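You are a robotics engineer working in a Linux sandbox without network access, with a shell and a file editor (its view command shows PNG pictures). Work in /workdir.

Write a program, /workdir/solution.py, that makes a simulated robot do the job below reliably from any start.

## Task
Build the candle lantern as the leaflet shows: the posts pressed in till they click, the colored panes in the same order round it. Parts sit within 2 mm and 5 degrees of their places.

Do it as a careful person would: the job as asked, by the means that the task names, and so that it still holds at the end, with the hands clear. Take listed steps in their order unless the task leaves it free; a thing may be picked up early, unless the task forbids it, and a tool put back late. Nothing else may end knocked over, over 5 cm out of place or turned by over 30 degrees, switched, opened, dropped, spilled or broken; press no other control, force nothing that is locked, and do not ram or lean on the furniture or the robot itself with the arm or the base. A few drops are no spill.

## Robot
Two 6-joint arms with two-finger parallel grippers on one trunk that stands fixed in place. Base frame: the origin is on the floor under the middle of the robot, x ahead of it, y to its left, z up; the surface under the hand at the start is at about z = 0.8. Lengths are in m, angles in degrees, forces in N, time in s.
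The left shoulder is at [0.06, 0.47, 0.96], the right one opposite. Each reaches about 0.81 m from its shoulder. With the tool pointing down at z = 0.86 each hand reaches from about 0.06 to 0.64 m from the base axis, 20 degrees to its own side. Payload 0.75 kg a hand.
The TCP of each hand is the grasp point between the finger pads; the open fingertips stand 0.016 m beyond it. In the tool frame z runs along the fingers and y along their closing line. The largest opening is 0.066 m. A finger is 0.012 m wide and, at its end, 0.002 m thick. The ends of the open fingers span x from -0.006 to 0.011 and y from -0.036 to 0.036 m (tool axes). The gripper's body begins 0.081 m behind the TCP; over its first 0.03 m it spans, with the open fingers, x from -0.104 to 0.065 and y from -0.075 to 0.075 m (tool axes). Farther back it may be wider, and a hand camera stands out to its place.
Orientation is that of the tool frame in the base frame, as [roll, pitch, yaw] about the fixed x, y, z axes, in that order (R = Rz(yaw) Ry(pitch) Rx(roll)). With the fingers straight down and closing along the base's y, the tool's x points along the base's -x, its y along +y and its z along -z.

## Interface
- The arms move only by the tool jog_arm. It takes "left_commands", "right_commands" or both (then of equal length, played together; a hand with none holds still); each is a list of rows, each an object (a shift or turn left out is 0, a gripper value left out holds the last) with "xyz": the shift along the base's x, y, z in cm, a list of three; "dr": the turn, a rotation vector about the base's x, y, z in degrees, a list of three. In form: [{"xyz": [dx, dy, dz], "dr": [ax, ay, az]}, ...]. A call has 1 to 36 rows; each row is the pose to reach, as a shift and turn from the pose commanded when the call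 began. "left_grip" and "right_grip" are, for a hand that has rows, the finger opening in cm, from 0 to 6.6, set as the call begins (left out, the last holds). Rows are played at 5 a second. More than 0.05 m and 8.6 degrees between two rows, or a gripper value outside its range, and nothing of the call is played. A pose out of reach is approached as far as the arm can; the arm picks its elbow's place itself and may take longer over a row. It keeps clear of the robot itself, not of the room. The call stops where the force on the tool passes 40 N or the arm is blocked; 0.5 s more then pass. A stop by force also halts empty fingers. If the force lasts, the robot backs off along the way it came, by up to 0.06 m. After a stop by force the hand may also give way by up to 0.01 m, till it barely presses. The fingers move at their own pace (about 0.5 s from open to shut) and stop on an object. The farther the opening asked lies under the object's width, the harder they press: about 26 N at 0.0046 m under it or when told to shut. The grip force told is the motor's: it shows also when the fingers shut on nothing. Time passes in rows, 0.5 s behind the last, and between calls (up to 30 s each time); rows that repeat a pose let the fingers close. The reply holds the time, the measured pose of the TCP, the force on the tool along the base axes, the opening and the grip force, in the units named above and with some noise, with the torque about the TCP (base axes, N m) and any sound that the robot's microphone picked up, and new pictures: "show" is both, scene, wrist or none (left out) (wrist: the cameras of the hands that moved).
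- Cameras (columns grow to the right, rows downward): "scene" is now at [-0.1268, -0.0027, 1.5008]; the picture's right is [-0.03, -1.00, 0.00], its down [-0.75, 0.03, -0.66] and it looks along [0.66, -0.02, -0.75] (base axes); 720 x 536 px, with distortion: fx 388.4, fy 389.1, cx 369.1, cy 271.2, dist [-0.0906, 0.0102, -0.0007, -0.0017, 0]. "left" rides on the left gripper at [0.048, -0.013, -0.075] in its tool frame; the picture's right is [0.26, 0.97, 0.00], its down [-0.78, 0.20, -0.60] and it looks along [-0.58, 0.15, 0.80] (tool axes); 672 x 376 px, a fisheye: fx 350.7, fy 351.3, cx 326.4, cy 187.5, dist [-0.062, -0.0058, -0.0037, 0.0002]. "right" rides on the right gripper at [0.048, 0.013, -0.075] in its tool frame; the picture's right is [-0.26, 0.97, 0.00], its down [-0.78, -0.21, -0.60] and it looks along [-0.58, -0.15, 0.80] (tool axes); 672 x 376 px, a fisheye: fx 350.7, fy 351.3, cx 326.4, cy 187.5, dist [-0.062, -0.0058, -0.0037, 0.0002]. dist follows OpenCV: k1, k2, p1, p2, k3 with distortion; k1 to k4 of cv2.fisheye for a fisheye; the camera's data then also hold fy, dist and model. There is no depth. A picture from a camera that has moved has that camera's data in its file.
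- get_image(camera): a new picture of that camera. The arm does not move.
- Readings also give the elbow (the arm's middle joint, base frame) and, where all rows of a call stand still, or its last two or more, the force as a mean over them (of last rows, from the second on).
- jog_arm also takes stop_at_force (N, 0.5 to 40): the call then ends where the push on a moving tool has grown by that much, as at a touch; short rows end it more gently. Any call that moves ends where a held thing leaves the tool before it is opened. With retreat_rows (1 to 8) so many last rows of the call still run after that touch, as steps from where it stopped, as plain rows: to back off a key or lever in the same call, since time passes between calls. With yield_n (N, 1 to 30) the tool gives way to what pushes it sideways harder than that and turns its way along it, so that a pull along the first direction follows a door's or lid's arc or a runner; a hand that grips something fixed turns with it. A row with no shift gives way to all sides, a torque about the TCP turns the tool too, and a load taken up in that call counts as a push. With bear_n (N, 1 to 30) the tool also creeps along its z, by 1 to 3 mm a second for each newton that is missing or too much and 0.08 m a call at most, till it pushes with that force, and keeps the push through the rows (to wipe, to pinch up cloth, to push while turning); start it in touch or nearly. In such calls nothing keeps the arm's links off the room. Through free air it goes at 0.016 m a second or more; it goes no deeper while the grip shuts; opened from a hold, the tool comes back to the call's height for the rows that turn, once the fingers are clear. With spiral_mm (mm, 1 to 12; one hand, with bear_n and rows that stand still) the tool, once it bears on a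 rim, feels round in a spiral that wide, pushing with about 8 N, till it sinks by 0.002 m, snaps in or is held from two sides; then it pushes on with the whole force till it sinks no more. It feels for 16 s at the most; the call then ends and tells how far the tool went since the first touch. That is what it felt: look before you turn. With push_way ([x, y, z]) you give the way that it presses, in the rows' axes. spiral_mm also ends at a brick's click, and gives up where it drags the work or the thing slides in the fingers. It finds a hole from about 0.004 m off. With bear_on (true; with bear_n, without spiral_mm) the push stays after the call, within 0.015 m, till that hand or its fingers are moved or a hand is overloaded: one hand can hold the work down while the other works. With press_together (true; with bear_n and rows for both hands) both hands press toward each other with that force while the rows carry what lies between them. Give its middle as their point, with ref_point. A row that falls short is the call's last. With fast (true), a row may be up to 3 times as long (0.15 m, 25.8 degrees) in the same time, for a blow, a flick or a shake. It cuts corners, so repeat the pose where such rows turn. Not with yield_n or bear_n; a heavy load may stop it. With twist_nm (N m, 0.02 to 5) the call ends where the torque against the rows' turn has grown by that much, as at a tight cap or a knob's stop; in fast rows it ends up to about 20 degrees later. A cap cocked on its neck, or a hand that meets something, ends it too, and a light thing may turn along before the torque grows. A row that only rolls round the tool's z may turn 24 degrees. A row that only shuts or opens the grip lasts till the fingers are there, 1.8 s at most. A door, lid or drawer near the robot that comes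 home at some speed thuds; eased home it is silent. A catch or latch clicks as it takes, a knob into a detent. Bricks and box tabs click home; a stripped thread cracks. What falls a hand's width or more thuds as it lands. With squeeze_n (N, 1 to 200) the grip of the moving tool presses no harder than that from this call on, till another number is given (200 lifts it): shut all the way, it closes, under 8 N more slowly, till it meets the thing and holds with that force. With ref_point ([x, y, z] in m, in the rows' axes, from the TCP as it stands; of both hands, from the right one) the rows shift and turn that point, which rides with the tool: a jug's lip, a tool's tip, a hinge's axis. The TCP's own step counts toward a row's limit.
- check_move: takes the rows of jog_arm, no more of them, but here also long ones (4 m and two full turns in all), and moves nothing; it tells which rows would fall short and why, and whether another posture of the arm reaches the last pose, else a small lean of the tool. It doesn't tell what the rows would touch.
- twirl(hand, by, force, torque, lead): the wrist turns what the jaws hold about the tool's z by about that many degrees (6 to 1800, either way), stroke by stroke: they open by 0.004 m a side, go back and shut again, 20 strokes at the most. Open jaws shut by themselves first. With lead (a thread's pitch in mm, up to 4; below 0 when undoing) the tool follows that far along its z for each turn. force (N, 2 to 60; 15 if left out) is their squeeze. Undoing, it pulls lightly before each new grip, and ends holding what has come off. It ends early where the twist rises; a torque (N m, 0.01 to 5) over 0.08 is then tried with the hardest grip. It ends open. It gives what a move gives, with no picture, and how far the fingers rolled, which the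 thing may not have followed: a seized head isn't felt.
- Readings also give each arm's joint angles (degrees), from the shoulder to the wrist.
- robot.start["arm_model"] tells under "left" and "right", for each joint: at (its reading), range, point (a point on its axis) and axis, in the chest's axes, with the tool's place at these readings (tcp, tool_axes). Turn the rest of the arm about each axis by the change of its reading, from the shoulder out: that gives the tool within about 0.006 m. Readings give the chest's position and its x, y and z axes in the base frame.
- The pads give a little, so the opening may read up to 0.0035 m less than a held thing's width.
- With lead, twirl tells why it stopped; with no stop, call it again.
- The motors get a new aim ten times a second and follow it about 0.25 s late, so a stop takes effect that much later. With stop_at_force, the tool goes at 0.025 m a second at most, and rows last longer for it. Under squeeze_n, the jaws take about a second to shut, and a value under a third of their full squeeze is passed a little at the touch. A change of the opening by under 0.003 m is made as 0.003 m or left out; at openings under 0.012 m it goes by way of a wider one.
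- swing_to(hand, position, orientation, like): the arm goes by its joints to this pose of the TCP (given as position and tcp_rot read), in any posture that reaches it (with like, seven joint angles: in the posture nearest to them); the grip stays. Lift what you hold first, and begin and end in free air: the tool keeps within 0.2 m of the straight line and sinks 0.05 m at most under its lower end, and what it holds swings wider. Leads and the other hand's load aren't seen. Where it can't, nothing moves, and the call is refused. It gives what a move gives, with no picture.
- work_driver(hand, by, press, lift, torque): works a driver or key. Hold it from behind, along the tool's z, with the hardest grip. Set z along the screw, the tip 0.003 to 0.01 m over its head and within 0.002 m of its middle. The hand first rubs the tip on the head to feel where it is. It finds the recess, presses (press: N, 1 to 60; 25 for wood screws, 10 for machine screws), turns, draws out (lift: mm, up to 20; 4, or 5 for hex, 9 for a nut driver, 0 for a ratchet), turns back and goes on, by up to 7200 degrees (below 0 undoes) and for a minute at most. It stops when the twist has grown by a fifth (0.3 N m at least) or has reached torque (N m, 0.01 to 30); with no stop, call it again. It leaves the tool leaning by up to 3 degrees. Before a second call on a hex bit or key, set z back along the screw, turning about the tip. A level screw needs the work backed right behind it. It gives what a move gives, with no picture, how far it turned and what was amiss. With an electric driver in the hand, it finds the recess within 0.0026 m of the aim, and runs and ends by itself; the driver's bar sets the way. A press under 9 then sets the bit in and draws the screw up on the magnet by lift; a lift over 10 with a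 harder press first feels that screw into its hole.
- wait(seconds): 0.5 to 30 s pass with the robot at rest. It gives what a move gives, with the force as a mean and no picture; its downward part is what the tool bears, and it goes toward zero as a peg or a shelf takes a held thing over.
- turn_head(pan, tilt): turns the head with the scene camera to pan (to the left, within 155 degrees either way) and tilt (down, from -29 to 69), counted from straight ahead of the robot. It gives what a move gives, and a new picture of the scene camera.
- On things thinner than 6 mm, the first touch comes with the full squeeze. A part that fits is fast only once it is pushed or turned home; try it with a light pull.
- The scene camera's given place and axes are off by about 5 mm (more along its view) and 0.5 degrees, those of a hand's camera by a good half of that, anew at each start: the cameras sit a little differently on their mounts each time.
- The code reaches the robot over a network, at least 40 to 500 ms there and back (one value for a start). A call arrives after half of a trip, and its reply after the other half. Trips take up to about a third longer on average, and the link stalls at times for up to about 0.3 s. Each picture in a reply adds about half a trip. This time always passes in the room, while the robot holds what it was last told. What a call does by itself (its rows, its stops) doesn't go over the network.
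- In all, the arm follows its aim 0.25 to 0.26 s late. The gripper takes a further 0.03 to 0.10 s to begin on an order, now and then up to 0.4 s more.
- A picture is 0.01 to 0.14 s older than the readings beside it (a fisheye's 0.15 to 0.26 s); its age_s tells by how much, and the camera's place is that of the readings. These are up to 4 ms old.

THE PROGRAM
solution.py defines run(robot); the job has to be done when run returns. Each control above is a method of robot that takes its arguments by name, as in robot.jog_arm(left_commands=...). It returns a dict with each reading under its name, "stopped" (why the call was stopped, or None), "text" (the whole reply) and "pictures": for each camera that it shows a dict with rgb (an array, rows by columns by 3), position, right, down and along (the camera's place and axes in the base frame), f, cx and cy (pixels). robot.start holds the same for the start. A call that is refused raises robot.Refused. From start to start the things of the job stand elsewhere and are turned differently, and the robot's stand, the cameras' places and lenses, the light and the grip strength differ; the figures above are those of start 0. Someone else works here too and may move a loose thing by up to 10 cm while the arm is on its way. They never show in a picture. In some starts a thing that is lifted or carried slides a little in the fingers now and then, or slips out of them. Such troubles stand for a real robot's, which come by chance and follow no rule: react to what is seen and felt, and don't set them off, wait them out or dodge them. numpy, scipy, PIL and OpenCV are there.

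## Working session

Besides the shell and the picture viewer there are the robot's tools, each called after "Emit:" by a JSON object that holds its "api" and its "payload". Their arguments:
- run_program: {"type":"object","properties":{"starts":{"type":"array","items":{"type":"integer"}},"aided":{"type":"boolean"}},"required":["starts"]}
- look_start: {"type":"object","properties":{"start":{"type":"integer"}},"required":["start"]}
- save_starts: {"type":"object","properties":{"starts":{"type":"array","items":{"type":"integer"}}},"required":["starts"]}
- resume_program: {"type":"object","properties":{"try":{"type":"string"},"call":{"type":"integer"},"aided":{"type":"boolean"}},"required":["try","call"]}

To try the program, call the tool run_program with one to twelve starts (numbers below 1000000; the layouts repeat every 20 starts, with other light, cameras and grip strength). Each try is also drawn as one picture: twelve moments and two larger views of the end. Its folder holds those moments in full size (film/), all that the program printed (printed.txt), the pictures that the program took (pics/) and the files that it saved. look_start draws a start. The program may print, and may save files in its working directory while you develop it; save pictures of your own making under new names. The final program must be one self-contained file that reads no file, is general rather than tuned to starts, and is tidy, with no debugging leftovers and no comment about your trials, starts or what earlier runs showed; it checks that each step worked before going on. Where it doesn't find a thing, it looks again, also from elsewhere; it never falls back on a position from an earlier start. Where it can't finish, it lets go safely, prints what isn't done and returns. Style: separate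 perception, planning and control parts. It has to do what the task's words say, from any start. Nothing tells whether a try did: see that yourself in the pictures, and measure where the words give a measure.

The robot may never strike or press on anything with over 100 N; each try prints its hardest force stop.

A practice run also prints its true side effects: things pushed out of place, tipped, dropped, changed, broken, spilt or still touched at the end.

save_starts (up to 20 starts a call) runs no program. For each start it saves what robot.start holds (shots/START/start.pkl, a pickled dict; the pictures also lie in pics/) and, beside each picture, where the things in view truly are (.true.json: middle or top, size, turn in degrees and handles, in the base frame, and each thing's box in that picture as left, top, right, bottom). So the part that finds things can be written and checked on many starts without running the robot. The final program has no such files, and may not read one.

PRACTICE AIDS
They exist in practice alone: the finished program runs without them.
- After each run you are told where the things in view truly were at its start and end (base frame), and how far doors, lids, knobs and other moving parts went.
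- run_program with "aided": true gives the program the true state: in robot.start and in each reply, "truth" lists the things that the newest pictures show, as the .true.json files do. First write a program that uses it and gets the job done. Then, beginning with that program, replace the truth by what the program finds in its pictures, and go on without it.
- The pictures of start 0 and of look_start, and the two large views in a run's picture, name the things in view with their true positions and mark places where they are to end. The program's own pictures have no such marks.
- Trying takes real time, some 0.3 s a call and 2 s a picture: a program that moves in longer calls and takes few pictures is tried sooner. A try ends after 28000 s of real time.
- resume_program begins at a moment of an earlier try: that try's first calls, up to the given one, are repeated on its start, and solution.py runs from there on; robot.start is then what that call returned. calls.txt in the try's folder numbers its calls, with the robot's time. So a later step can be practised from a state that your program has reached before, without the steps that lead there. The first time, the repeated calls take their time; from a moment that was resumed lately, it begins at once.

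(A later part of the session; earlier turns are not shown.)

```bash
cd /workdir && cat src/c_belief.py
```

```text
def finger_shape(side, hand):
    """The blade's outline at the tip; the finger on the camera's side shows other edges than its mate."""
    mirror = 1 if hand == "left" else -1
    near = (((8.5, -1.75, 14.4), (17.8, -22.9, -33)), ((7.8, -0.1, 14.5), (-0.4, 0.2, 15)),
            ((-1.2, 0.1, 15.2), (-17.6, -4.5, -29.9)))
    far = (((8.4, 1.2, 14.9), (17.2, 21.1, -29.6)), ((-1.8, 0.1, 13.5), (-16.7, 4.3, -27.6)))
    shape = Shape()
    for ends in (near if side == -mirror else far):
        shape.line(*np.array(ends) * (1, mirror, 1))
    return shape


FINGER_HULLS = [ConvexHull(MM * np.array(corners)) for corners in (
    [(8.5, 0, 15), (8.5, 2, 15), (-1.5, 0, 15), (18, 22, -31), (18, 3, -31), (-17, 4, -29),
     (-29, 8, -65), (23, 28, -60), (-29, 40, -65), (21, 4, -60)],
    [(18 + 11.5 * np.cos(a), y, -52 + 11.5 * np.sin(a)) for a in np.arange(0, 6.2, 0.5) for y in (4, 25)])]


def behind_finger(points, eye, margin):
    """Which points a finger hides; points and eye are in the frame of the finger on the side of +y."""
    hidden = np.zeros(len(points), bool)
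    for hull in FINGER_HULLS:
        normals, levels = hull.equations[:, :3], hull.equations[:, 3] - margin
        rate = (eye - points) @ normals.T + 1e-12
        crossing = -(points @ normals.T + levels) / rate
        hidden |= np.where(rate < 0, crossing, 0).max(1).clip(0) < np.where(rate > 0, crossing, 1).min(1).clip(max=1)
    return hidden


@dataclass
class Body:
    shape: Shape
    pose: np.ndarray
    parent: str = None
    slack: np.ndarray = None


@dataclass
class Sighting:
    """How well a part's edges matched a picture."""
    points: int = 0
    match: float = 0.0

    def __bool__(self):
        return self.points >= 12 and self.match > 0.5


class Belief:
    """A Kalman filter over the arms' joint offsets, the cameras' mounts and the poses of the parts.

    A part's pose is relative to its parent: the room, a hand, or the part that it is fixed to.
    """

    OFFSET_SPREAD = np.array([0.8, 0.5, 0.5, 2.5, 1.6, 2.5]) * DEG
    MOUNT_SPREAD = spread(1.8, 1.8, 0.3, 0.3)
    PLAY_SPREAD = spread(0.4, 0.4, 0.15, 0.15)
    GRIP_SLACK = np.array([3 * MM, 0.3 * MM, 4 * MM, 0.5 * DEG, 4 * DEG, 0.5 * DEG])
    TABLE_SLACK = spread(6, 0, 0, 4)

    def __init__(self, mounts):
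        self.mounts = mounts
        self.linkages = {hand: Linkage(hand) for hand in HANDS}
        self.joints, self.openings = {}, {}
        self.bodies, self.blocks = {}, {}
        self.mean, self.covariance = np.zeros(0), np.zeros((0, 0))
        self.random = np.random.default_rng(0)
        for hand in HANDS:
            self.restart((hand, "offsets"), self.OFFSET_SPREAD)
            self.restart((hand, "mount"), self.MOUNT_SPREAD)
            self.restart((hand, "play"), self.PLAY_SPREAD)

    def restart(self, key, deviations):
        if key not in self.blocks:
            self.blocks[key] = slice(len(self.mean), len(self.mean) + 6)
            self.mean, self.covariance = np.pad(self.mean, (0, 6)), np.pad(self.covariance, (0, 6))
        block = self.blocks[key]
        self.mean[block] = self.covariance[block] = self.covariance[:, block] = 0
        self.covariance[block, block] = np.diag(deviations ** 2)

    def doubt(self, key, deviations):
        self.covariance[self.blocks[key], self.blocks[key]] += np.diag(deviations ** 2)

    def place(self, name, shape, pose, deviations, parent=None):
        """Starts afresh with a part at this pose in the room."""
        slack = self.GRIP_SLACK if parent in HANDS else None if parent else self.TABLE_SLACK
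        self.bodies[name] = Body(shape, inverse(self.pose(parent)) @ pose, parent, slack)
        self.restart(name, deviations)

    def attach(self, name, parent, deviations):
        self.place(name, self.bodies[name].shape, self.pose(name), deviations, parent)

    def offsets(self, hand):
        return self.mean[self.blocks[hand, "offsets"]]

    def pose(self, name, state=None):
        """The pose in the room of a part, a hand's tool, a finger (hand, side) or a camera (hand, "mount")."""
        state = self.mean if state is None else state
        if name is None:
            return np.eye(4)
        if name in HANDS:
            tool = self.linkages[name].tool(self.joints[name] + state[self.blocks[name, "offsets"]])
            return tool @ nudge(state[self.blocks[name, "play"]])
        if name in self.bodies:
            body = self.bodies[name]
            pivot = shift() if body.parent in HANDS else shift(*body.pose[:3, 3])
            return self.pose(body.parent, state) @ pivot @ nudge(state[self.blocks[name]]) @ inverse(pivot) @ body.pose
        hand, which = name
        if which == "mount":
            mount, step = self.mounts[hand], state[self.blocks[name]]
            return self.pose(hand, state) @ posed(turn(step[3:]) @ mount, mount[:3, 3] + step[:3])
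        return self.pose(hand, state) @ shift(y=which * self.openings[hand] / 2)

    def relative(self, name, frame, state=None):
        return inverse(self.pose(frame, state)) @ self.pose(name, state)

    def chain(self, name):
        """The blocks of the state on which a pose depends."""
        if name is None:
            return set()
        if name in HANDS:
            return {(name, "offsets"), (name, "play")}
        if name in self.bodies:
            return {name} | self.chain(self.bodies[name].parent)
        return ({name} & set(self.blocks)) | self.chain(name[0])

    def linearised(self, name, frame, state):
        """A relative pose and its derivative by the state."""
        pose = self.relative(name, frame, state)
        slopes = np.zeros((6, len(state)))
        for key in self.chain(name) ^ self.chain(frame):
            for k in range(self.blocks[key].start, self.blocks[key].stop):
                varied = state.copy()
                varied[k] += 1e-6
                change = (inverse(pose) @ self.relative(name, frame, varied) - np.eye(4)) / 1e-6
                slopes[:, k] = *change[:3, 3], change[2, 1], change[0, 2], change[1, 0]
        return pose, slopes

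    def uncertainty(self, name, frame):
        slopes = self.linearised(name, frame, self.mean)[1]
        return slopes @ self.covariance @ slopes.T + 1e-12 * np.eye(6)

    def correct(self, name, frame, pose, information, gradient):
        """Takes in a measured relative pose, given as a quadratic cost about that pose."""
        state = self.mean
        for _ in range(3):
            predicted, slopes = self.linearised(name, frame, state)
            shared = self.covariance @ slopes.T
            gain = shared @ np.linalg.inv(np.eye(6) + information @ slopes @ shared)
            miss = step_of(inverse(pose) @ predicted) + slopes @ (self.mean - state)
            state = self.mean - gain @ (gradient + information @ miss)
        self.mean = state
        self.covariance = self.covariance - gain @ information @ shared.T
        self.covariance = (self.covariance + self.covariance.T) / 2

    def observe(self, hand, picture, names):
        """Fits the named parts to a hand's picture, one after the other, and tells how well each was seen."""
        self.restart((hand, "play"), self.PLAY_SPREAD)
        if self.openings[hand] > 40 * MM:
            for side in (-1, 1):
                self.track(hand, picture, (hand, side), finger_shape(side, hand))
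        return {name: self.track(hand, picture, name, self.bodies[name].shape) for name in names}

    def unhidden(self, name, camera, points):
        """Which points of a part, given in the camera's frame, no finger and no other part hides."""
        clear = np.ones(len(points), bool)
        if name in self.bodies:
            points = points - 0.5 * MM * unit(points)
            for hand, side in itertools.product(HANDS, (-1, 1)):
                view = np.diag([1, side, 1, 1]) @ self.relative(camera, (hand, side))
                margin = 0.0 if self.bodies[name].parent == hand else 1.2 * MM
                clear &= ~behind_finger(apply(view, points), view[:3, 3], margin)
            for other in self.bodies.keys() - {name}:
                view = self.relative(camera, other)
                margin = 0.0 if self.bodies[name].parent == other else 0.8 * MM
                clear &= ~self.bodies[other].shape.hides(apply(view, points), view[:3, 3], margin)
        return clear

    def visible_edges(self, picture, camera, name, shape, pose):
        """Evenly spaced edge points of a part at this pose before the camera that can be told apart."""
        eye = inverse(pose)[:3, 3]
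        points, directions = shape.outline(eye)
        pixels = picture.project(apply(pose, points))
        lengths = np.linalg.norm(picture.project(apply(pose, points + MM * directions)) - pixels, axis=1)
        keep = (np.diff(np.cumsum(lengths) // 4.5, prepend=0) > 0) & picture.shows(pixels)
        points, directions = points[keep], directions[keep]
        keep = ~shape.hides(points, eye, -0.1 * MM) & self.unhidden(name, camera, apply(pose, points))
        points, directions = points[keep], directions[keep]
        pixels, normals = picture.project_edges(apply(pose, points), directions @ pose[:3, :3].T)
        apart = pixels[None] - pixels[:, None]
        across = np.abs(np.sum(apart * normals[:, None], 2))
        crowded = np.any((np.linalg.norm(apart, axis=2) < 4.2) & (across > 0.5) & (across < 3)
                         & (np.abs(normals @ normals.T) > 0.97), axis=1)
        aside = 0.3 * MM * unit(np.cross(directions, points - eye))
        inner = np.all([shape.hides(2 * points - eye + side * aside, eye, 0) for side in (-1, 1)], axis=0)
        return points[~(crowded & inner)], directions[~(crowded & inner)]

    def track(self, hand, picture, name, shape):
        """Fits one part. If it matches clearly better where it may have slid to, that place is taken."""
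        camera = (hand, "mount")

        def fitted():
            fit = EdgeFit(picture, self.relative(name, camera), self.uncertainty(name, camera),
                          lambda pose: self.visible_edges(picture, camera, name, shape, pose))
            fit.run(self.random)
            return fit

        fit = fitted()
        if name in self.bodies and self.bodies[name].slack is not None and fit.sighting.match < 0.93:
            covariance = self.covariance.copy()
            self.doubt(name, self.bodies[name].slack)
            moved = fitted()
            if moved.sighting and moved.sighting.match > fit.sighting.match + 0.06:
                fit = moved
            else:
                self.covariance = covariance
        if fit.sighting:
            self.correct(name, camera, fit.pose, fit.information, fit.gradient)
        return fit.sighting


class EdgeFit:
    """Finds the pose of one part before a camera, near a predicted one, at which its edges lie on the picture's."""

    EDGE_NOISE, INDEPENDENT_POINTS = 0.4, 40

    def __init__(self, picture, predicted, covariance, edges_at):
        self.picture, self.predicted, self.covariance, self.edges_at = picture, predicted, covariance, edges_at
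        self.pose, self.sighting = predicted, Sighting()
        self.information = self.gradient = self.points = self.directions = None

    def pixels(self):
        return self.picture.project_edges(apply(self.pose, self.points), self.directions @ self.pose[:3, :3].T)

    def slopes(self):
        """How each edge pixel moves with a step of the pose."""
        def at(step):
            return self.picture.project(apply(self.pose @ nudge(step), self.points))
        return np.stack([at(step) - at(0 * step) for step in 1e-6 * np.eye(6)], axis=-1) / 1e-6

    def search(self, random):
        """Tries many poses within the uncertainty and narrows in on the best."""
        root = np.linalg.cholesky(self.covariance)
        slopes = self.slopes().reshape(-1, 6) @ root
        stiffness = slopes.T @ slopes / len(self.points)
        blur = np.sqrt(np.trace(stiffness))
        if blur < 1.5:
            return
        some = random.permutation(len(self.points))[:70]
        points, normals = self.points[some], self.pixels()[1][some]
        draws = 1.2 * random.standard_normal((int(np.clip(400 * blur, 1000, 9000)), 6))
        for tolerance in [t for t in (10, 6, 4) if t < blur] + [2.5, 2]:
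            steps = draws @ root.T
            moved = np.einsum("kij,nj->kni", Rotation.from_rotvec(steps[:, 3:]).as_matrix(), points) + steps[:, None, :3]
            pixels = self.picture.project(apply(self.predicted, moved))
            hits = np.maximum(0, 1 - (self.picture.edge_gaps(pixels, normals[None]) / tolerance) ** 2)
            score = np.where(self.picture.shows(pixels), hits, 0.4).mean(1) - 0.004 * np.sum(draws ** 2, 1)
            best = np.argsort(-score)[:40]
            self.pose = self.predicted @ nudge(steps[best[0]])
            scatter = np.linalg.inv(stiffness / (0.3 * tolerance) ** 2 + 4 * np.eye(6))
            draws = np.repeat(draws[best], 40, 0) + random.multivariate_normal(np.zeros(6), scatter, 1600)

    def refine(self, reach):
        pixels, normals = self.pixels()
        offsets, weights = self.picture.find_edges(pixels, normals, reach)
        slopes = np.einsum("ni,nik->nk", normals, self.slopes())
        prior = np.linalg.inv(self.covariance)
        strayed = step_of(inverse(self.predicted) @ self.pose)
        scale = min(1, self.INDEPENDENT_POINTS / (weights.sum() + 1e-9)) / self.EDGE_NOISE ** 2
        step = np.zeros(6)
        for _ in range(8):
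            trust = scale * weights / (1 + ((slopes @ step - offsets) / (reach / 4)) ** 2)
            self.information = slopes.T * trust @ slopes
            step = np.linalg.solve(self.information + prior, slopes.T @ (trust * offsets) - prior @ strayed)
        misses = slopes @ step - offsets
        self.pose, self.gradient = self.pose @ nudge(step), slopes.T @ (trust * misses)
        self.sighting = Sighting(len(pixels), float(np.mean((np.abs(misses) < 1) & (weights > 0.1))))

    def run(self, random):
        for reach in (None, 4, 2.5, 2):
            self.points, self.directions = self.edges_at(self.pose)
            if len(self.points) < 12:
                self.sighting = Sighting(len(self.points))
                return
            if reach is None:
                self.search(random)
            else:
                self.refine(reach)
```

```bash
cd /workdir && cat src/m_arm.py dev/dbg.py dev/x3.py
```

```text
# ======================================================================================
# Control: soft, sticky joints are brought to the poses that the belief asks for
# ======================================================================================

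def read_pose(reply, hand):
    rotation = Rotation.from_euler("xyz", reply[f"{hand}_tcp_rot"], degrees=True).as_matrix()
    return posed(rotation, reply[f"{hand}_position"])


def between(start, end, share):
    step = step_of(end @ inverse(start))[3:]
    return posed(turn(step * share) @ start, start[:3, 3] + share * (end - start)[:3, 3])


def gap_between(first, second):
    """Distance and angle between two poses."""
    step = step_of(inverse(first) @ second)
    return np.linalg.norm(step[:3]), np.linalg.norm(step[3:])


class Rig:
    """The link to the robot: every reply updates the readings that the belief builds on."""

    def __init__(self, robot):
        self.robot, self.reply = robot, robot.start
        self.belief = Belief({hand: inverse(read_pose(robot.start, hand)) @ Picture(robot.start["pictures"][hand]).pose
                              for hand in HANDS})
        self.take(robot.start)
        self.arms = {hand: Arm(self, hand) for hand in HANDS}

    def take(self, reply):
        for hand in HANDS:
            if f"{hand}_position" in reply:
                self.reply = reply
                self.belief.joints[hand] = self.belief.linkages[hand].solve(read_pose(reply, hand))
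                self.belief.openings[hand] = reply[f"{hand}_width"]
        return reply

    def call(self, control, **arguments):
        return self.take(getattr(self.robot, control)(**arguments))

    def picture(self, camera):
        return Picture(self.call("get_image", camera=camera)["pictures"][camera])


class Arm:
    """One arm. A joint stops short of its command by its friction band and sags under gravity."""

    BAND = np.array([0.24, 0.70, 0.47, 0.18, 0.15, 0.35]) * DEG
    GIVE = np.array([0.11, 0.11, 0.11, 0.9, 0.7, 0.9]) * DEG
    CREEP_LEAD, CREEP_TIME = np.array([0.28, 0.52, 0.42]) * DEG, 14.0
    MASSES = ((1.3, 1, (0.03, 0, 0.15)), (1.0, 2, (0, 0, 0.17)), (1.1, 5, (0, 0, 0.09)))
    ROW_SHIFT, ROW_TURN, ROWS = 0.036, 7 * DEG, 36

    def __init__(self, rig, hand):
        self.rig, self.hand, self.belief = rig, hand, rig.belief
        self.linkage = rig.belief.linkages[hand]
        self.aim = read_pose(rig.reply, hand)
        self.trim = np.zeros(6)

    @property
    def joints(self):
        return self.belief.joints[self.hand]

    @property
    def tool(self):
        return self.belief.pose(self.hand)

    @property
    def opening(self):
        return self.belief.openings[self.hand]

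    @property
    def force(self):
        return np.array(self.rig.reply[f"{self.hand}_contact_force"])

    def joints_for(self, pose):
        """The readings at which the tool is truly at this pose."""
        play = nudge(self.belief.mean[self.belief.blocks[self.hand, "play"]])
        return self.linkage.solve(pose @ inverse(play)) - self.belief.offsets(self.hand)

    def resting(self, joints):
        """The command that holds these joint angles in the middle of the friction bands."""
        frames, torque = self.linkage.frames(joints), np.zeros(6)
        for mass, link, centre in self.MASSES:
            torque[:link + 1] -= 9.8 * mass * self.linkage.jacobian(joints, apply(frames[link], centre))[2, :link + 1]
        return joints - self.GIVE * torque + self.trim

    def play(self, commands, grip=None, **options):
        """Plays joint commands as rows and keeps track of the commanded pose."""
        poses = []
        for command in commands:
            pose, last = self.linkage.tool(command), poses[-1] if poses else self.aim
            distance, angle = gap_between(last, pose)
            count = int(max(distance / 0.048, angle / (8.3 * DEG))) + 1
            poses += [between(last, pose, (k + 1) / count) for k in range(count)]
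        if grip is not None:
            options[f"{self.hand}_grip"] = float(np.clip(grip * 100, 0, 6.6))
        for first in range(0, len(poses), self.ROWS):
            part = poses[first:first + self.ROWS]
            rows = [{"xyz": (100 * (pose - self.aim)[:3, 3]).tolist(),
                     "dr": (step_of(pose @ inverse(self.aim))[3:] / DEG).tolist()} for pose in part]
            reply = self.rig.call("jog_arm", **{f"{self.hand}_commands": rows}, **options)
            self.aim = part[-1]
            if reply["stopped"]:
                self.aim = read_pose(reply, self.hand)
                break
        return reply

    def follow(self, route, dwell=2, **options):
        """Leads the joints along a route of readings, each command ahead by the friction band."""
        route = np.array([self.joints, *route])
        lead, commands = np.zeros(6), []
        for before, joints in zip(route, route[1:]):
            lead = np.clip(lead + 8 * (joints - before), -self.BAND, self.BAND)
            commands.append(self.resting(joints) + lead)
        return self.play(commands + commands[-1:] * dwell + [self.resting(route[-1])], **options)

    def line(self, start, end, stride=ROW_SHIFT):
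        distance, angle = gap_between(start, end)
        count = int(max(distance / stride, angle / self.ROW_TURN)) + 1
        return [self.joints_for(between(start, end, (k + 1) / count)) for k in range(count)]

    def sweep(self, start, end):
        """A route on which all joints turn evenly."""
        count = 1
        while True:
            route = np.linspace(start, end, count + 1)
            poses = [self.linkage.tool(joints) for joints in route]
            gaps = np.max([gap_between(a, b) for a, b in zip(poses, poses[1:])], axis=0)
            excess = max(gaps[0] / self.ROW_SHIFT, gaps[1] / self.ROW_TURN)
            if excess <= 1:
                return list(route[1:])
            count = max(count + 1, int(count * excess))

    def move(self, *poses, stride=ROW_SHIFT, **options):
        """Moves the tool along straight lines through the poses."""
        stops = [self.tool, *poses]
        return self.follow([joints for a, b in zip(stops, poses) for joints in self.line(a, b, stride)], **options)

    @property
    def command(self):
        return self.linkage.solve(self.aim)

    def creep(self, point, miss):
        """One step that shifts a point on the tool by the miss. The wrist stays; the big joints creep."""
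        change = np.linalg.solve(self.linkage.jacobian(self.joints, point)[:3, :3], miss)
        far = np.abs(change) > 0.45 * self.CREEP_LEAD + 0.08 * DEG
        seconds = 0.6 if far.any() else np.clip(np.max(np.abs(change) / self.CREEP_LEAD) * self.CREEP_TIME, 0.6, 4)
        lead = np.where(far, np.sign(change) * self.BAND[:3] + 0.8 * change,
                        np.clip(change * self.CREEP_TIME / seconds, -self.CREEP_LEAD, self.CREEP_LEAD))
        rest, wrist = self.resting(self.joints)[:3], self.command[3:]
        self.play([np.r_[rest + lead, wrist]] * int(5 * seconds) + [np.r_[rest + 0.8 * change, wrist]])

    def sinking(self, point):
        """The way of a point on the tool while the shoulder alone lowers it by one unit."""
        way = self.linkage.jacobian(self.joints, point)[:3, 1]
        return way / -way[2]

    def dip(self, point, depth):
        """Lowers a point on the tool by the shoulder alone, which keeps the other joints stuck where they are."""
        angle = -depth / self.linkage.jacobian(self.joints, point)[2, 1]
        start, lift = np.r_[self.resting(self.joints)[:3], self.command[3:]], np.eye(6)[1]
        lead = np.sign(angle) * self.BAND[1]
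        return self.play([start + lift * (lead + share * angle) for share in (0, 0.25, 0.5, 0.75, 1, 1, 1)]
                         + [start + lift * (lead / 2 + angle)])

    def press(self, point, force):
        """Commands a straight downward push at a point on the tool."""
        torque = -force * self.linkage.jacobian(self.joints, point)[2]
        start = self.command
        end = self.resting(self.joints) + self.GIVE * torque + self.BAND * np.tanh(torque)
        return self.play([*np.linspace(start, end, 5)[1:], end, end])

    def grip(self, opening, **options):
        return self.play([self.command] * 5, grip=opening, **options)

    def anchor(self):
        """Gives the arm a command that is known exactly, by way of a swing to where it stands."""
        pose = self.linkage.tool(self.resting(self.joints))
        self.rig.call("swing_to", hand=self.hand, position=pose[:3, 3].tolist(),
                      orientation=Rotation.from_matrix(pose[:3, :3]).as_euler("xyz", degrees=True).tolist())
        self.aim = pose

    def look(self, *names):
        return self.belief.observe(self.hand, self.rig.picture(self.hand), names)


# ---- development helpers
import pickle, time
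np.set_printoptions(linewidth=200, suppress=True, precision=2)
DOWN = turn(Y * np.pi)
class Logged:
    def __init__(s, robot):
        s.r, s.start, s.Refused, s.log = robot, robot.start, robot.Refused, [('start', {}, robot.start)]
    def __getattr__(s, name):
        def f(**kw):
            out = getattr(s.r, name)(**kw)
            s.log.append((name, kw, out))
            return out
        return f
    def save(s):
        slim = [(n, k, {a: b for a, b in r.items() if a != 'pictures'}) for n, k, r in s.log]
        pickle.dump(slim, open('log.pkl', 'wb'))
KINDS = {'lantern plinth': ('plinth', PLINTH, 9), 'votive candle': ('candle', CANDLE, -24), 'lantern top': ('top', TOP, -28.5), 'grooved post': ('post', POST, -50.5)}
KINDS.update({c + ' pane': (c, PANE, -49) for c in ('pink', 'blue', 'green', 'yellow')})
def seed(belief, truth):
    n = 0
    for t in sorted(truth, key=lambda t: t['centre'][1]):
        if t['name'] in KINDS:
            name, shape, dz = KINDS[t['name']]
            if name == 'post': name += str(n); n += 1
            belief.place(name, shape, posed(turn(Z * t['yaw'] * DEG), np.array(t['centre']) + Z * dz * MM), spread(4, .5 if name == 'plinth' else 1, .2 if name == 'plinth' else 1, 2))
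def truth_of(reply, name, near=None):
    ts = [t for t in reply.get('truth', []) if name in t['name']]
    if near is not None: ts.sort(key=lambda t: np.linalg.norm(np.array(t['centre'][:2]) - near[:2]))
    return [(t['centre'], t['yaw'], t['tilt']) for t in ts[:1]]
def fmt(T):
    s = step_of(T); return '%s mm %s deg' % ((s[:3] / MM).round(2), (s[3:] / DEG).round(1))
def overlay(belief, hand, picture, names, tag):
    im = cv2.resize((255 * (picture.rgb[:, :, ::-1] / 255.) ** .7).astype(np.uint8), None, fx=2, fy=2, interpolation=cv2.INTER_CUBIC)
    for k, n in enumerate(names):
        T = belief.relative(n, (hand, 'mount')); P, D = belief.visible_edges(picture, (hand, 'mount'), n, belief.bodies[n].shape, T)
        for u in picture.project(apply(T, P)):
            cv2.circle(im, tuple(np.round(((u + .5) * 2 - .5) * 16).astype(int).tolist()), 14, [(0, 255, 0), (255, 255, 0), (255, 0, 255), (0, 255, 255)][k % 4], -1, cv2.LINE_AA, 4)
    cv2.imwrite('ov_%s.jpg' % tag, im[::-1, ::-1])
def dbg_look(self, *names):
    pic = self.rig.picture(self.hand); n = len(self.rig.robot.log) - 1
    before = pickle.dumps((self.belief.mean, self.belief.covariance, self.belief.blocks, {k: (b.pose, b.parent, b.slack) for k, b in self.belief.bodies.items()}, self.belief.joints, self.belief.openings, self.belief.mounts))
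    open('bel_%03d.pkl' % n, 'wb').write(pickle.dumps((self.hand, names, before)))
    seen = self.belief.observe(self.hand, pic, names)
    overlay(self.belief, self.hand, pic, names, '%03d_%s' % (n, self.hand))
    print('  look', n, self.hand, ' '.join('%s:%d/%.2f' % (k, v.points, v.match) for k, v in seen.items()))
    return seen
Arm.look = dbg_look
def status(arm, tag=''):
    r = arm.rig.reply; h = arm.hand
    print(tag, '#%d t%.0f' % (len(arm.rig.robot.log) - 1, r['time_s']), 'F', r[h + '_contact_force'], 'w', r[h + '_width'], r['stopped'] or '', *[(k, r[k]) for k in r if not k.startswith(('left_', 'right_', 'chest', 'head', 'time', 'text', 'truth', 'pict', 'stopp')) and 'allow' not in k])
def viewpoint(arm, target, yaw, tilt, rng, ang=25):
    R = turn(Z * yaw) @ turn(-Y * tilt) @ DOWN; m = arm.belief.mounts[arm.hand]
    ray = unit(np.array([-np.sin(ang * DEG), -m[1, 3] / rng, np.cos(ang * DEG)]))
    return posed(R, target - R[:3, :3] @ (m[:3, 3] + rng * ray))
def azimuth(arm, p): d = p - arm.linkage.shoulder; return np.arctan2(d[1], d[0])
def jgo(arm, T, **kw):
    q = arm.joints_for(T); assert arm.linkage.allows(q), q / DEG
    return arm.follow(arm.sweep(arm.joints, q), **kw)
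def up(T, dz): return shift(z=dz) @ T
def run(robot):
    robot = Logged(robot)
    try: experiment(robot)
    finally: robot.save()
def near(arm, T):
    while arm.joints_for(T)[2] < 22 * DEG:
        d = unit((arm.linkage.shoulder - T[:3, 3]) * (1, 1, 0)); T = shift(*(d * .005)) @ T
    return T
import builtins, atexit
_lines = []
def print(*a): _lines.append(' '.join(map(str, a))); open('out.txt', 'a').write(_lines[-1] + '\n')
def experiment(robot):
    rig = Rig(robot); B = rig.belief; seed(B, robot.start['truth']); L, R = rig.arms['left'], rig.arms['right']
    for a in (L, R): a.anchor()
    jgo(R, posed(DOWN, (.3, -.6, 1.08)))
    C = B.pose('plinth')[:3, 3]; az = azimuth(L, C)
    for dy, t, r in ((0, 0, .24), (40, 10, .22)):
        jgo(L, near(L, viewpoint(L, C, az + dy * DEG, t * DEG, r, 30))); L.look('plinth')
    socks = sorted([shift(48 * MM * i, 48 * MM * j) for i, j in CORNERS], key=lambda s: -np.linalg.norm((B.pose('plinth') @ s)[:3, 3] - L.linkage.shoulder))
    for k, sock in enumerate(socks):
        name = 'post%d' % k; P = B.pose(name)
        q = min(range(4), key=lambda n: abs(wrap(yaw_of(P) + n * np.pi / 2)))
        G = turn(Z * q * np.pi / 2) @ posed(DOWN, (0.003, 0, 0.068))
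        L.move(near(L, up(L.tool, max(0, 1.0 - L.tool[2, 3]))))
        jgo(L, up(P @ G, .085), grip=.05); L.look(name)
        L.move(up(B.pose(name) @ G, .03), grip=.042)
        L.move(B.pose(name) @ G, stride=.01)
        L.grip(0)
        H = inverse(L.tool) @ B.pose(name); H = shift(y=-H[1, 3]) @ H
        B.place(name, POST, L.tool @ H, np.array([1 * MM, .5 * MM, 1 * MM, 1.5 * DEG, 2 * DEG, 1.5 * DEG]), 'left')
        L.move(up(L.tool, .03), stride=.006); L.move(up(L.tool, .10)); L.look(name); print('held', fmt(G @ B.relative(name, 'left')))
        S = B.pose('plinth') @ sock; H = lambda: inverse(B.relative(name, 'left'))
        n = min(range(4), key=lambda n: abs(wrap(yaw_of(S @ turn(Z * n * np.pi / 2) @ H() @ DOWN) - azimuth(L, S[:3, 3]))))
        seat = lambda: B.pose('plinth') @ sock @ turn(Z * n * np.pi / 2)
        err = lambda: fmt(inverse(seat()) @ B.pose(name))
        jgo(L, near(L, up(seat() @ H(), .14))); L.move(up(seat() @ H(), .04)); L.look('plinth', name)
        L.move(up(seat() @ H(), .0145), stride=.008)
        foot = lambda: apply(B.pose(name), (0, 0, -.01))
        def align(h, off):
            o = []
            for i in range(12):
                miss = apply(seat(), off) - h * L.sinking(foot()) - foot(); o.append((miss / MM).round(1).tolist())
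                lat = miss + miss[2] * L.sinking(foot())
                if np.linalg.norm(lat) < .18 * MM and abs(miss[2]) < .7 * MM: break
                L.creep(foot(), miss)
            print('  align', len(o), o[:3], o[-2:])
        done = False
        for tryn, off in enumerate(((0, 0), (0, 0), (.5, 0), (-.5, 0), (0, .5), (0, -.5))):
            off = np.array([*off, 0]) * MM
            L.look('plinth', name); align(.002, off); print(' pre', err()); L.look('plinth', name); print(' see', err()); align(.002, off)
            print(' hov', err()); L.dip(foot(), .006); print(' dip', err()); status(L, '  ')
            if foot()[2] - seat()[2, 3] < -.0028: done = True; break
            L.dip(foot(), -.004); print(' up ', err())
        print('RESULT', k, done, tryn)
        if not done: break
        L.move(seat() @ H(), stride=.002); status(L, ' in'); print(' in', err())
        for F in (8, 14, 20, 26, 32):
            if rig.reply.get('heard'): break
            L.press(foot(), F); status(L, ' F%d' % F); print('   ', err())
        L.follow([L.joints], dwell=0); L.look('plinth', name); print('after', err(), fmt(G @ B.relative(name, 'left')), truth_of(robot.log[-1][2], 'post', S[:3, 3]), truth_of(robot.log[-1][2], 'plinth'))
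        L.grip(.035); B.place(name, POST, seat(), spread(.3, .3, .5, 1), 'plinth'); L.move(near(L, up(L.tool, .07)), stride=.015)
        L.look('plinth', name); print('free', err(), truth_of(robot.log[-1][2], 'post', S[:3, 3]))
```

View /workdir/start0/pics/000_scene.png

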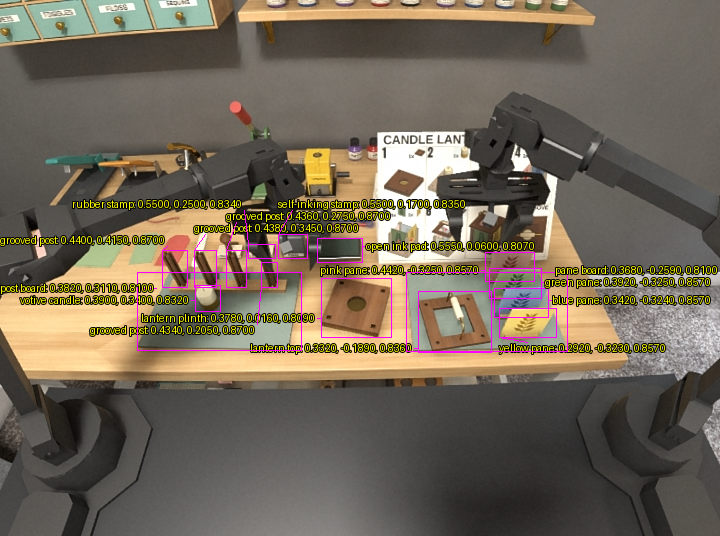

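```bash
cd /workdir && cat dev/lib.py dev/an4.py dev/mont.py dev/crop.py dev/mk.sh && ls runs runs/012_start4 runs/012_start4/* | head -150
```

```text
import glob,pickle,json,sys,time
from scipy.optimize import least_squares
exec(''.join(open(f).read() for f in sorted(glob.glob('/workdir/src/[a-y]_*.py'))))
np.set_printoptions(linewidth=200,suppress=True,precision=2)
def rtool(r,h): return posed(Rotation.from_euler('xyz',r[h+'_tcp_rot'],degrees=True).as_matrix(),r[h+'_position'])
def drawpts(pic,sets,scale=2,gamma=0.7):
    im=cv2.resize((255*(np.clip(pic.rgb[:,:,::-1],0,255)/255.)**gamma).astype(np.uint8),None,fx=scale,fy=scale,interpolation=cv2.INTER_CUBIC)
    for uv,col in sets:
        for u in np.asarray(uv).reshape(-1,2):
            if np.all(np.abs(u)<5000): cv2.circle(im,tuple(np.round(((u+0.5)*scale-0.5)*16).astype(int)),14,col,-1,cv2.LINE_AA,4)
    return im
def sheet(path,ims,cols):
    H=max(i.shape[0] for i in ims);W=max(i.shape[1] for i in ims);M=np.zeros((-(-len(ims)//cols)*H,cols*W,3),np.uint8)
    for k,im in enumerate(ims): r,c=divmod(k,cols); M[r*H:r*H+im.shape[0],c*W:c*W+im.shape[1]]=im
    cv2.imwrite(path,M)
def label(im,t,y=14): cv2.putText(im,t,(4,y),0,0.5,(0,0,255),1); return im
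def commands(L,h):
    """per call: (index, list of commanded joints per row, reply)"""
    K=Linkage(h); aim=rtool(L[0][2],h); out=[]
    for i,(n,k,r) in enumerate(L):
        if n=='swing_to' and k['hand']==h: aim=posed(Rotation.from_euler('xyz',k['orientation'],degrees=True).as_matrix(),k['position'])
        if h+'_commands' in k:
            P=[posed(turn(np.array(c['dr'])*DEG)@aim,aim[:3,3]+np.array(c['xyz'])/100) for c in k[h+'_commands']]; aim=P[-1]
            if r['stopped']: aim=rtool(r,h)
            out.append((i,np.array([K.solve(p) for p in P]),r))
    return out
class _R: pass
def armof(h):
    a=Arm.__new__(Arm); a.linkage=Linkage(h); a.trim=np.zeros(6); return a
exec(open('dev/lib.py').read())
L=pickle.load(open(sys.argv[1]+'/log.pkl','rb')); h='left'; A=armof(h); K=A.linkage
for i,C,r in commands(L,h):
    if int(sys.argv[2])<=i<=int(sys.argv[3]):
        r0=[x[2] for x in L[:i] if 'left_position' in x[2]][-1]; q0=K.solve(rtool(r0,h)); q=K.solve(rtool(r,h))
        print(i,len(C),'u',(C[0]-A.resting(q0))/DEG,'dq',(q-q0)/DEG,'raw',np.array(r['left_joint angles'])[[0,1,3,4,5,6]])
import sys, cv2, numpy as np
# usage: mont.py out cols scale rot files...
out,cols,scale,rot=sys.argv[1],int(sys.argv[2]),float(sys.argv[3]),int(sys.argv[4])
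ims=[]
for f in sys.argv[5:]:
    im=cv2.imread(f)
    if rot and 'scene' not in f: im=im[::-1,::-1].copy()
    im=cv2.resize(im,None,fx=scale,fy=scale,interpolation=cv2.INTER_CUBIC if scale>1 else cv2.INTER_AREA)
    cv2.putText(im,f.split('/')[-1][:-4],(4,14),0,0.5,(0,0,255),1)
    ims.append(im)
H=max(i.shape[0] for i in ims);W=max(i.shape[1] for i in ims)
rows=-(-len(ims)//cols)
M=np.zeros((rows*H,cols*W,3),np.uint8)
for k,im in enumerate(ims):
    r,c=divmod(k,cols); M[r*H:r*H+im.shape[0],c*W:c*W+im.shape[1]]=im
cv2.imwrite(out,M)
import sys, cv2, numpy as np
# usage: crop.py out cols size  file:x,y,half ... (coords in the raw picture; hand pictures are shown turned 180)
out,cols,size=sys.argv[1],int(sys.argv[2]),int(sys.argv[3])
ims=[]
for a in sys.argv[4:]:
    f,c=a.split(':'); x,y,h=map(int,c.split(','))
    im=cv2.imread(f); im=cv2.copyMakeBorder(im,h,h,h,h,0)[y:y+2*h,x:x+2*h]
    if 'scene' not in f: im=im[::-1,::-1]
    im=(255*(im/255.)**0.7).astype(np.uint8)
    im=cv2.resize(im,(size,size),interpolation=cv2.INTER_CUBIC); cv2.putText(im,f.split('/')[-1][:-4],(4,14),0,0.5,(0,0,255),1); ims.append(im)
while len(ims)%cols: ims.append(ims[0]*0)
cv2.imwrite(out,np.vstack([np.hstack(ims[i:i+cols]) for i in range(0,len(ims),cols)]))
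#!/bin/bash
cd /workdir; cat src/[a-y]_*.py dev/dbg.py "$@" > solution.py; python3 -m py_compile solution.py && echo built
runs/012_start4/bel_005.pkl
runs/012_start4/bel_007.pkl
runs/012_start4/bel_010.pkl
runs/012_start4/bel_016.pkl
runs/012_start4/bel_019.pkl
runs/012_start4/bel_021.pkl
runs/012_start4/bel_034.pkl
runs/012_start4/bel_049.pkl
runs/012_start4/bel_062.pkl
runs/012_start4/bel_075.pkl
runs/012_start4/bel_078.pkl
runs/012_start4/bel_081.pkl
runs/012_start4/bel_087.pkl
runs/012_start4/bel_090.pkl
runs/012_start4/bel_092.pkl
runs/012_start4/bel_095.pkl
runs/012_start4/bel_110.pkl
runs/012_start4/bel_123.pkl
runs/012_start4/bel_136.pkl
runs/012_start4/bel_142.pkl
runs/012_start4/bel_157.pkl
runs/012_start4/bel_170.pkl
runs/012_start4/bel_189.pkl
runs/012_start4/bel_192.pkl
runs/012_start4/bel_195.pkl
runs/012_start4/bel_201.pkl
runs/012_start4/bel_204.pkl
runs/012_start4/bel_206.pkl
runs/012_start4/bel_218.pkl
runs/012_start4/bel_221.pkl
runs/012_start4/bel_227.pkl
runs/012_start4/bel_230.pkl
runs/012_start4/bel_243.pkl
runs/012_start4/bel_258.pkl
runs/012_start4/bel_263.pkl
runs/012_start4/bel_271.pkl
runs/012_start4/bel_284.pkl
runs/012_start4/bel_299.pkl
runs/012_start4/bel_302.pkl
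runs/012_start4/bel_305.pkl
runs/012_start4/bel_311.pkl
runs/012_start4/bel_314.pkl
runs/012_start4/bel_316.pkl
runs/012_start4/bel_325.pkl
runs/012_start4/bel_346.pkl
runs/012_start4/bel_349.pkl
runs/012_start4/calls.txt
runs/012_start4/film.png
runs/012_start4/log.pkl
runs/012_start4/out.txt
runs/012_start4/ov_005_left.jpg
runs/012_start4/ov_007_left.jpg
runs/012_start4/ov_010_left.jpg
runs/012_start4/ov_016_left.jpg
runs/012_start4/ov_019_left.jpg
runs/012_start4/ov_021_left.jpg
runs/012_start4/ov_034_left.jpg
runs/012_start4/ov_049_left.jpg
runs/012_start4/ov_062_left.jpg
runs/012_start4/ov_075_left.jpg
runs/012_start4/ov_078_left.jpg
runs/012_start4/ov_081_left.jpg
runs/012_start4/ov_087_left.jpg
runs/012_start4/ov_090_left.jpg
runs/012_start4/ov_092_left.jpg
runs/012_start4/ov_095_left.jpg
runs/012_start4/ov_110_left.jpg
runs/012_start4/ov_123_left.jpg
runs/012_start4/ov_136_left.jpg
runs/012_start4/ov_142_left.jpg
runs/012_start4/ov_157_left.jpg
runs/012_start4/ov_170_left.jpg
runs/012_start4/ov_189_left.jpg
runs/012_start4/ov_192_left.jpg
runs/012_start4/ov_195_left.jpg
runs/012_start4/ov_201_left.jpg
runs/012_start4/ov_204_left.jpg
runs/012_start4/ov_206_left.jpg
runs/012_start4/ov_218_left.jpg
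runs/012_start4/ov_221_left.jpg
runs/012_start4/ov_227_left.jpg
runs/012_start4/ov_230_left.jpg
runs/012_start4/ov_243_left.jpg
runs/012_start4/ov_258_left.jpg
runs/012_start4/ov_263_left.jpg
runs/012_start4/ov_271_left.jpg
runs/012_start4/ov_284_left.jpg
runs/012_start4/ov_299_left.jpg
runs/012_start4/ov_302_left.jpg
runs/012_start4/ov_305_left.jpg
runs/012_start4/ov_311_left.jpg
runs/012_start4/ov_314_left.jpg
runs/012_start4/ov_316_left.jpg
runs/012_start4/ov_325_left.jpg
runs/012_start4/ov_346_left.jpg
runs/012_start4/ov_349_left.jpg
runs/012_start4/printed.txt
runs/012_start4/solution.py

runs:
002_start0
003_start0
004_start0
005_start0
006_start0
007_start0
008_start0
008_start11
008_start2
009_start0
009_start4
009_start8
010_start18
010_start4
011_start18
011_start4
011_start7
012_start18
012_start4

runs/012_start4:
bel_005.pkl
bel_007.pkl
bel_010.pkl
bel_016.pkl
bel_019.pkl
bel_021.pkl
bel_034.pkl
bel_049.pkl
bel_062.pkl
bel_075.pkl
bel_078.pkl
bel_081.pkl
bel_087.pkl
bel_090.pkl
bel_092.pkl
bel_095.pkl
bel_110.pkl
bel_123.pkl
bel_136.pkl
bel_142.pkl
bel_157.pkl
bel_170.pkl
bel_189.pkl
bel_192.pkl
bel_195.pkl
bel_201.pkl
bel_204.pkl
bel_206.pkl
bel_218.pkl
```

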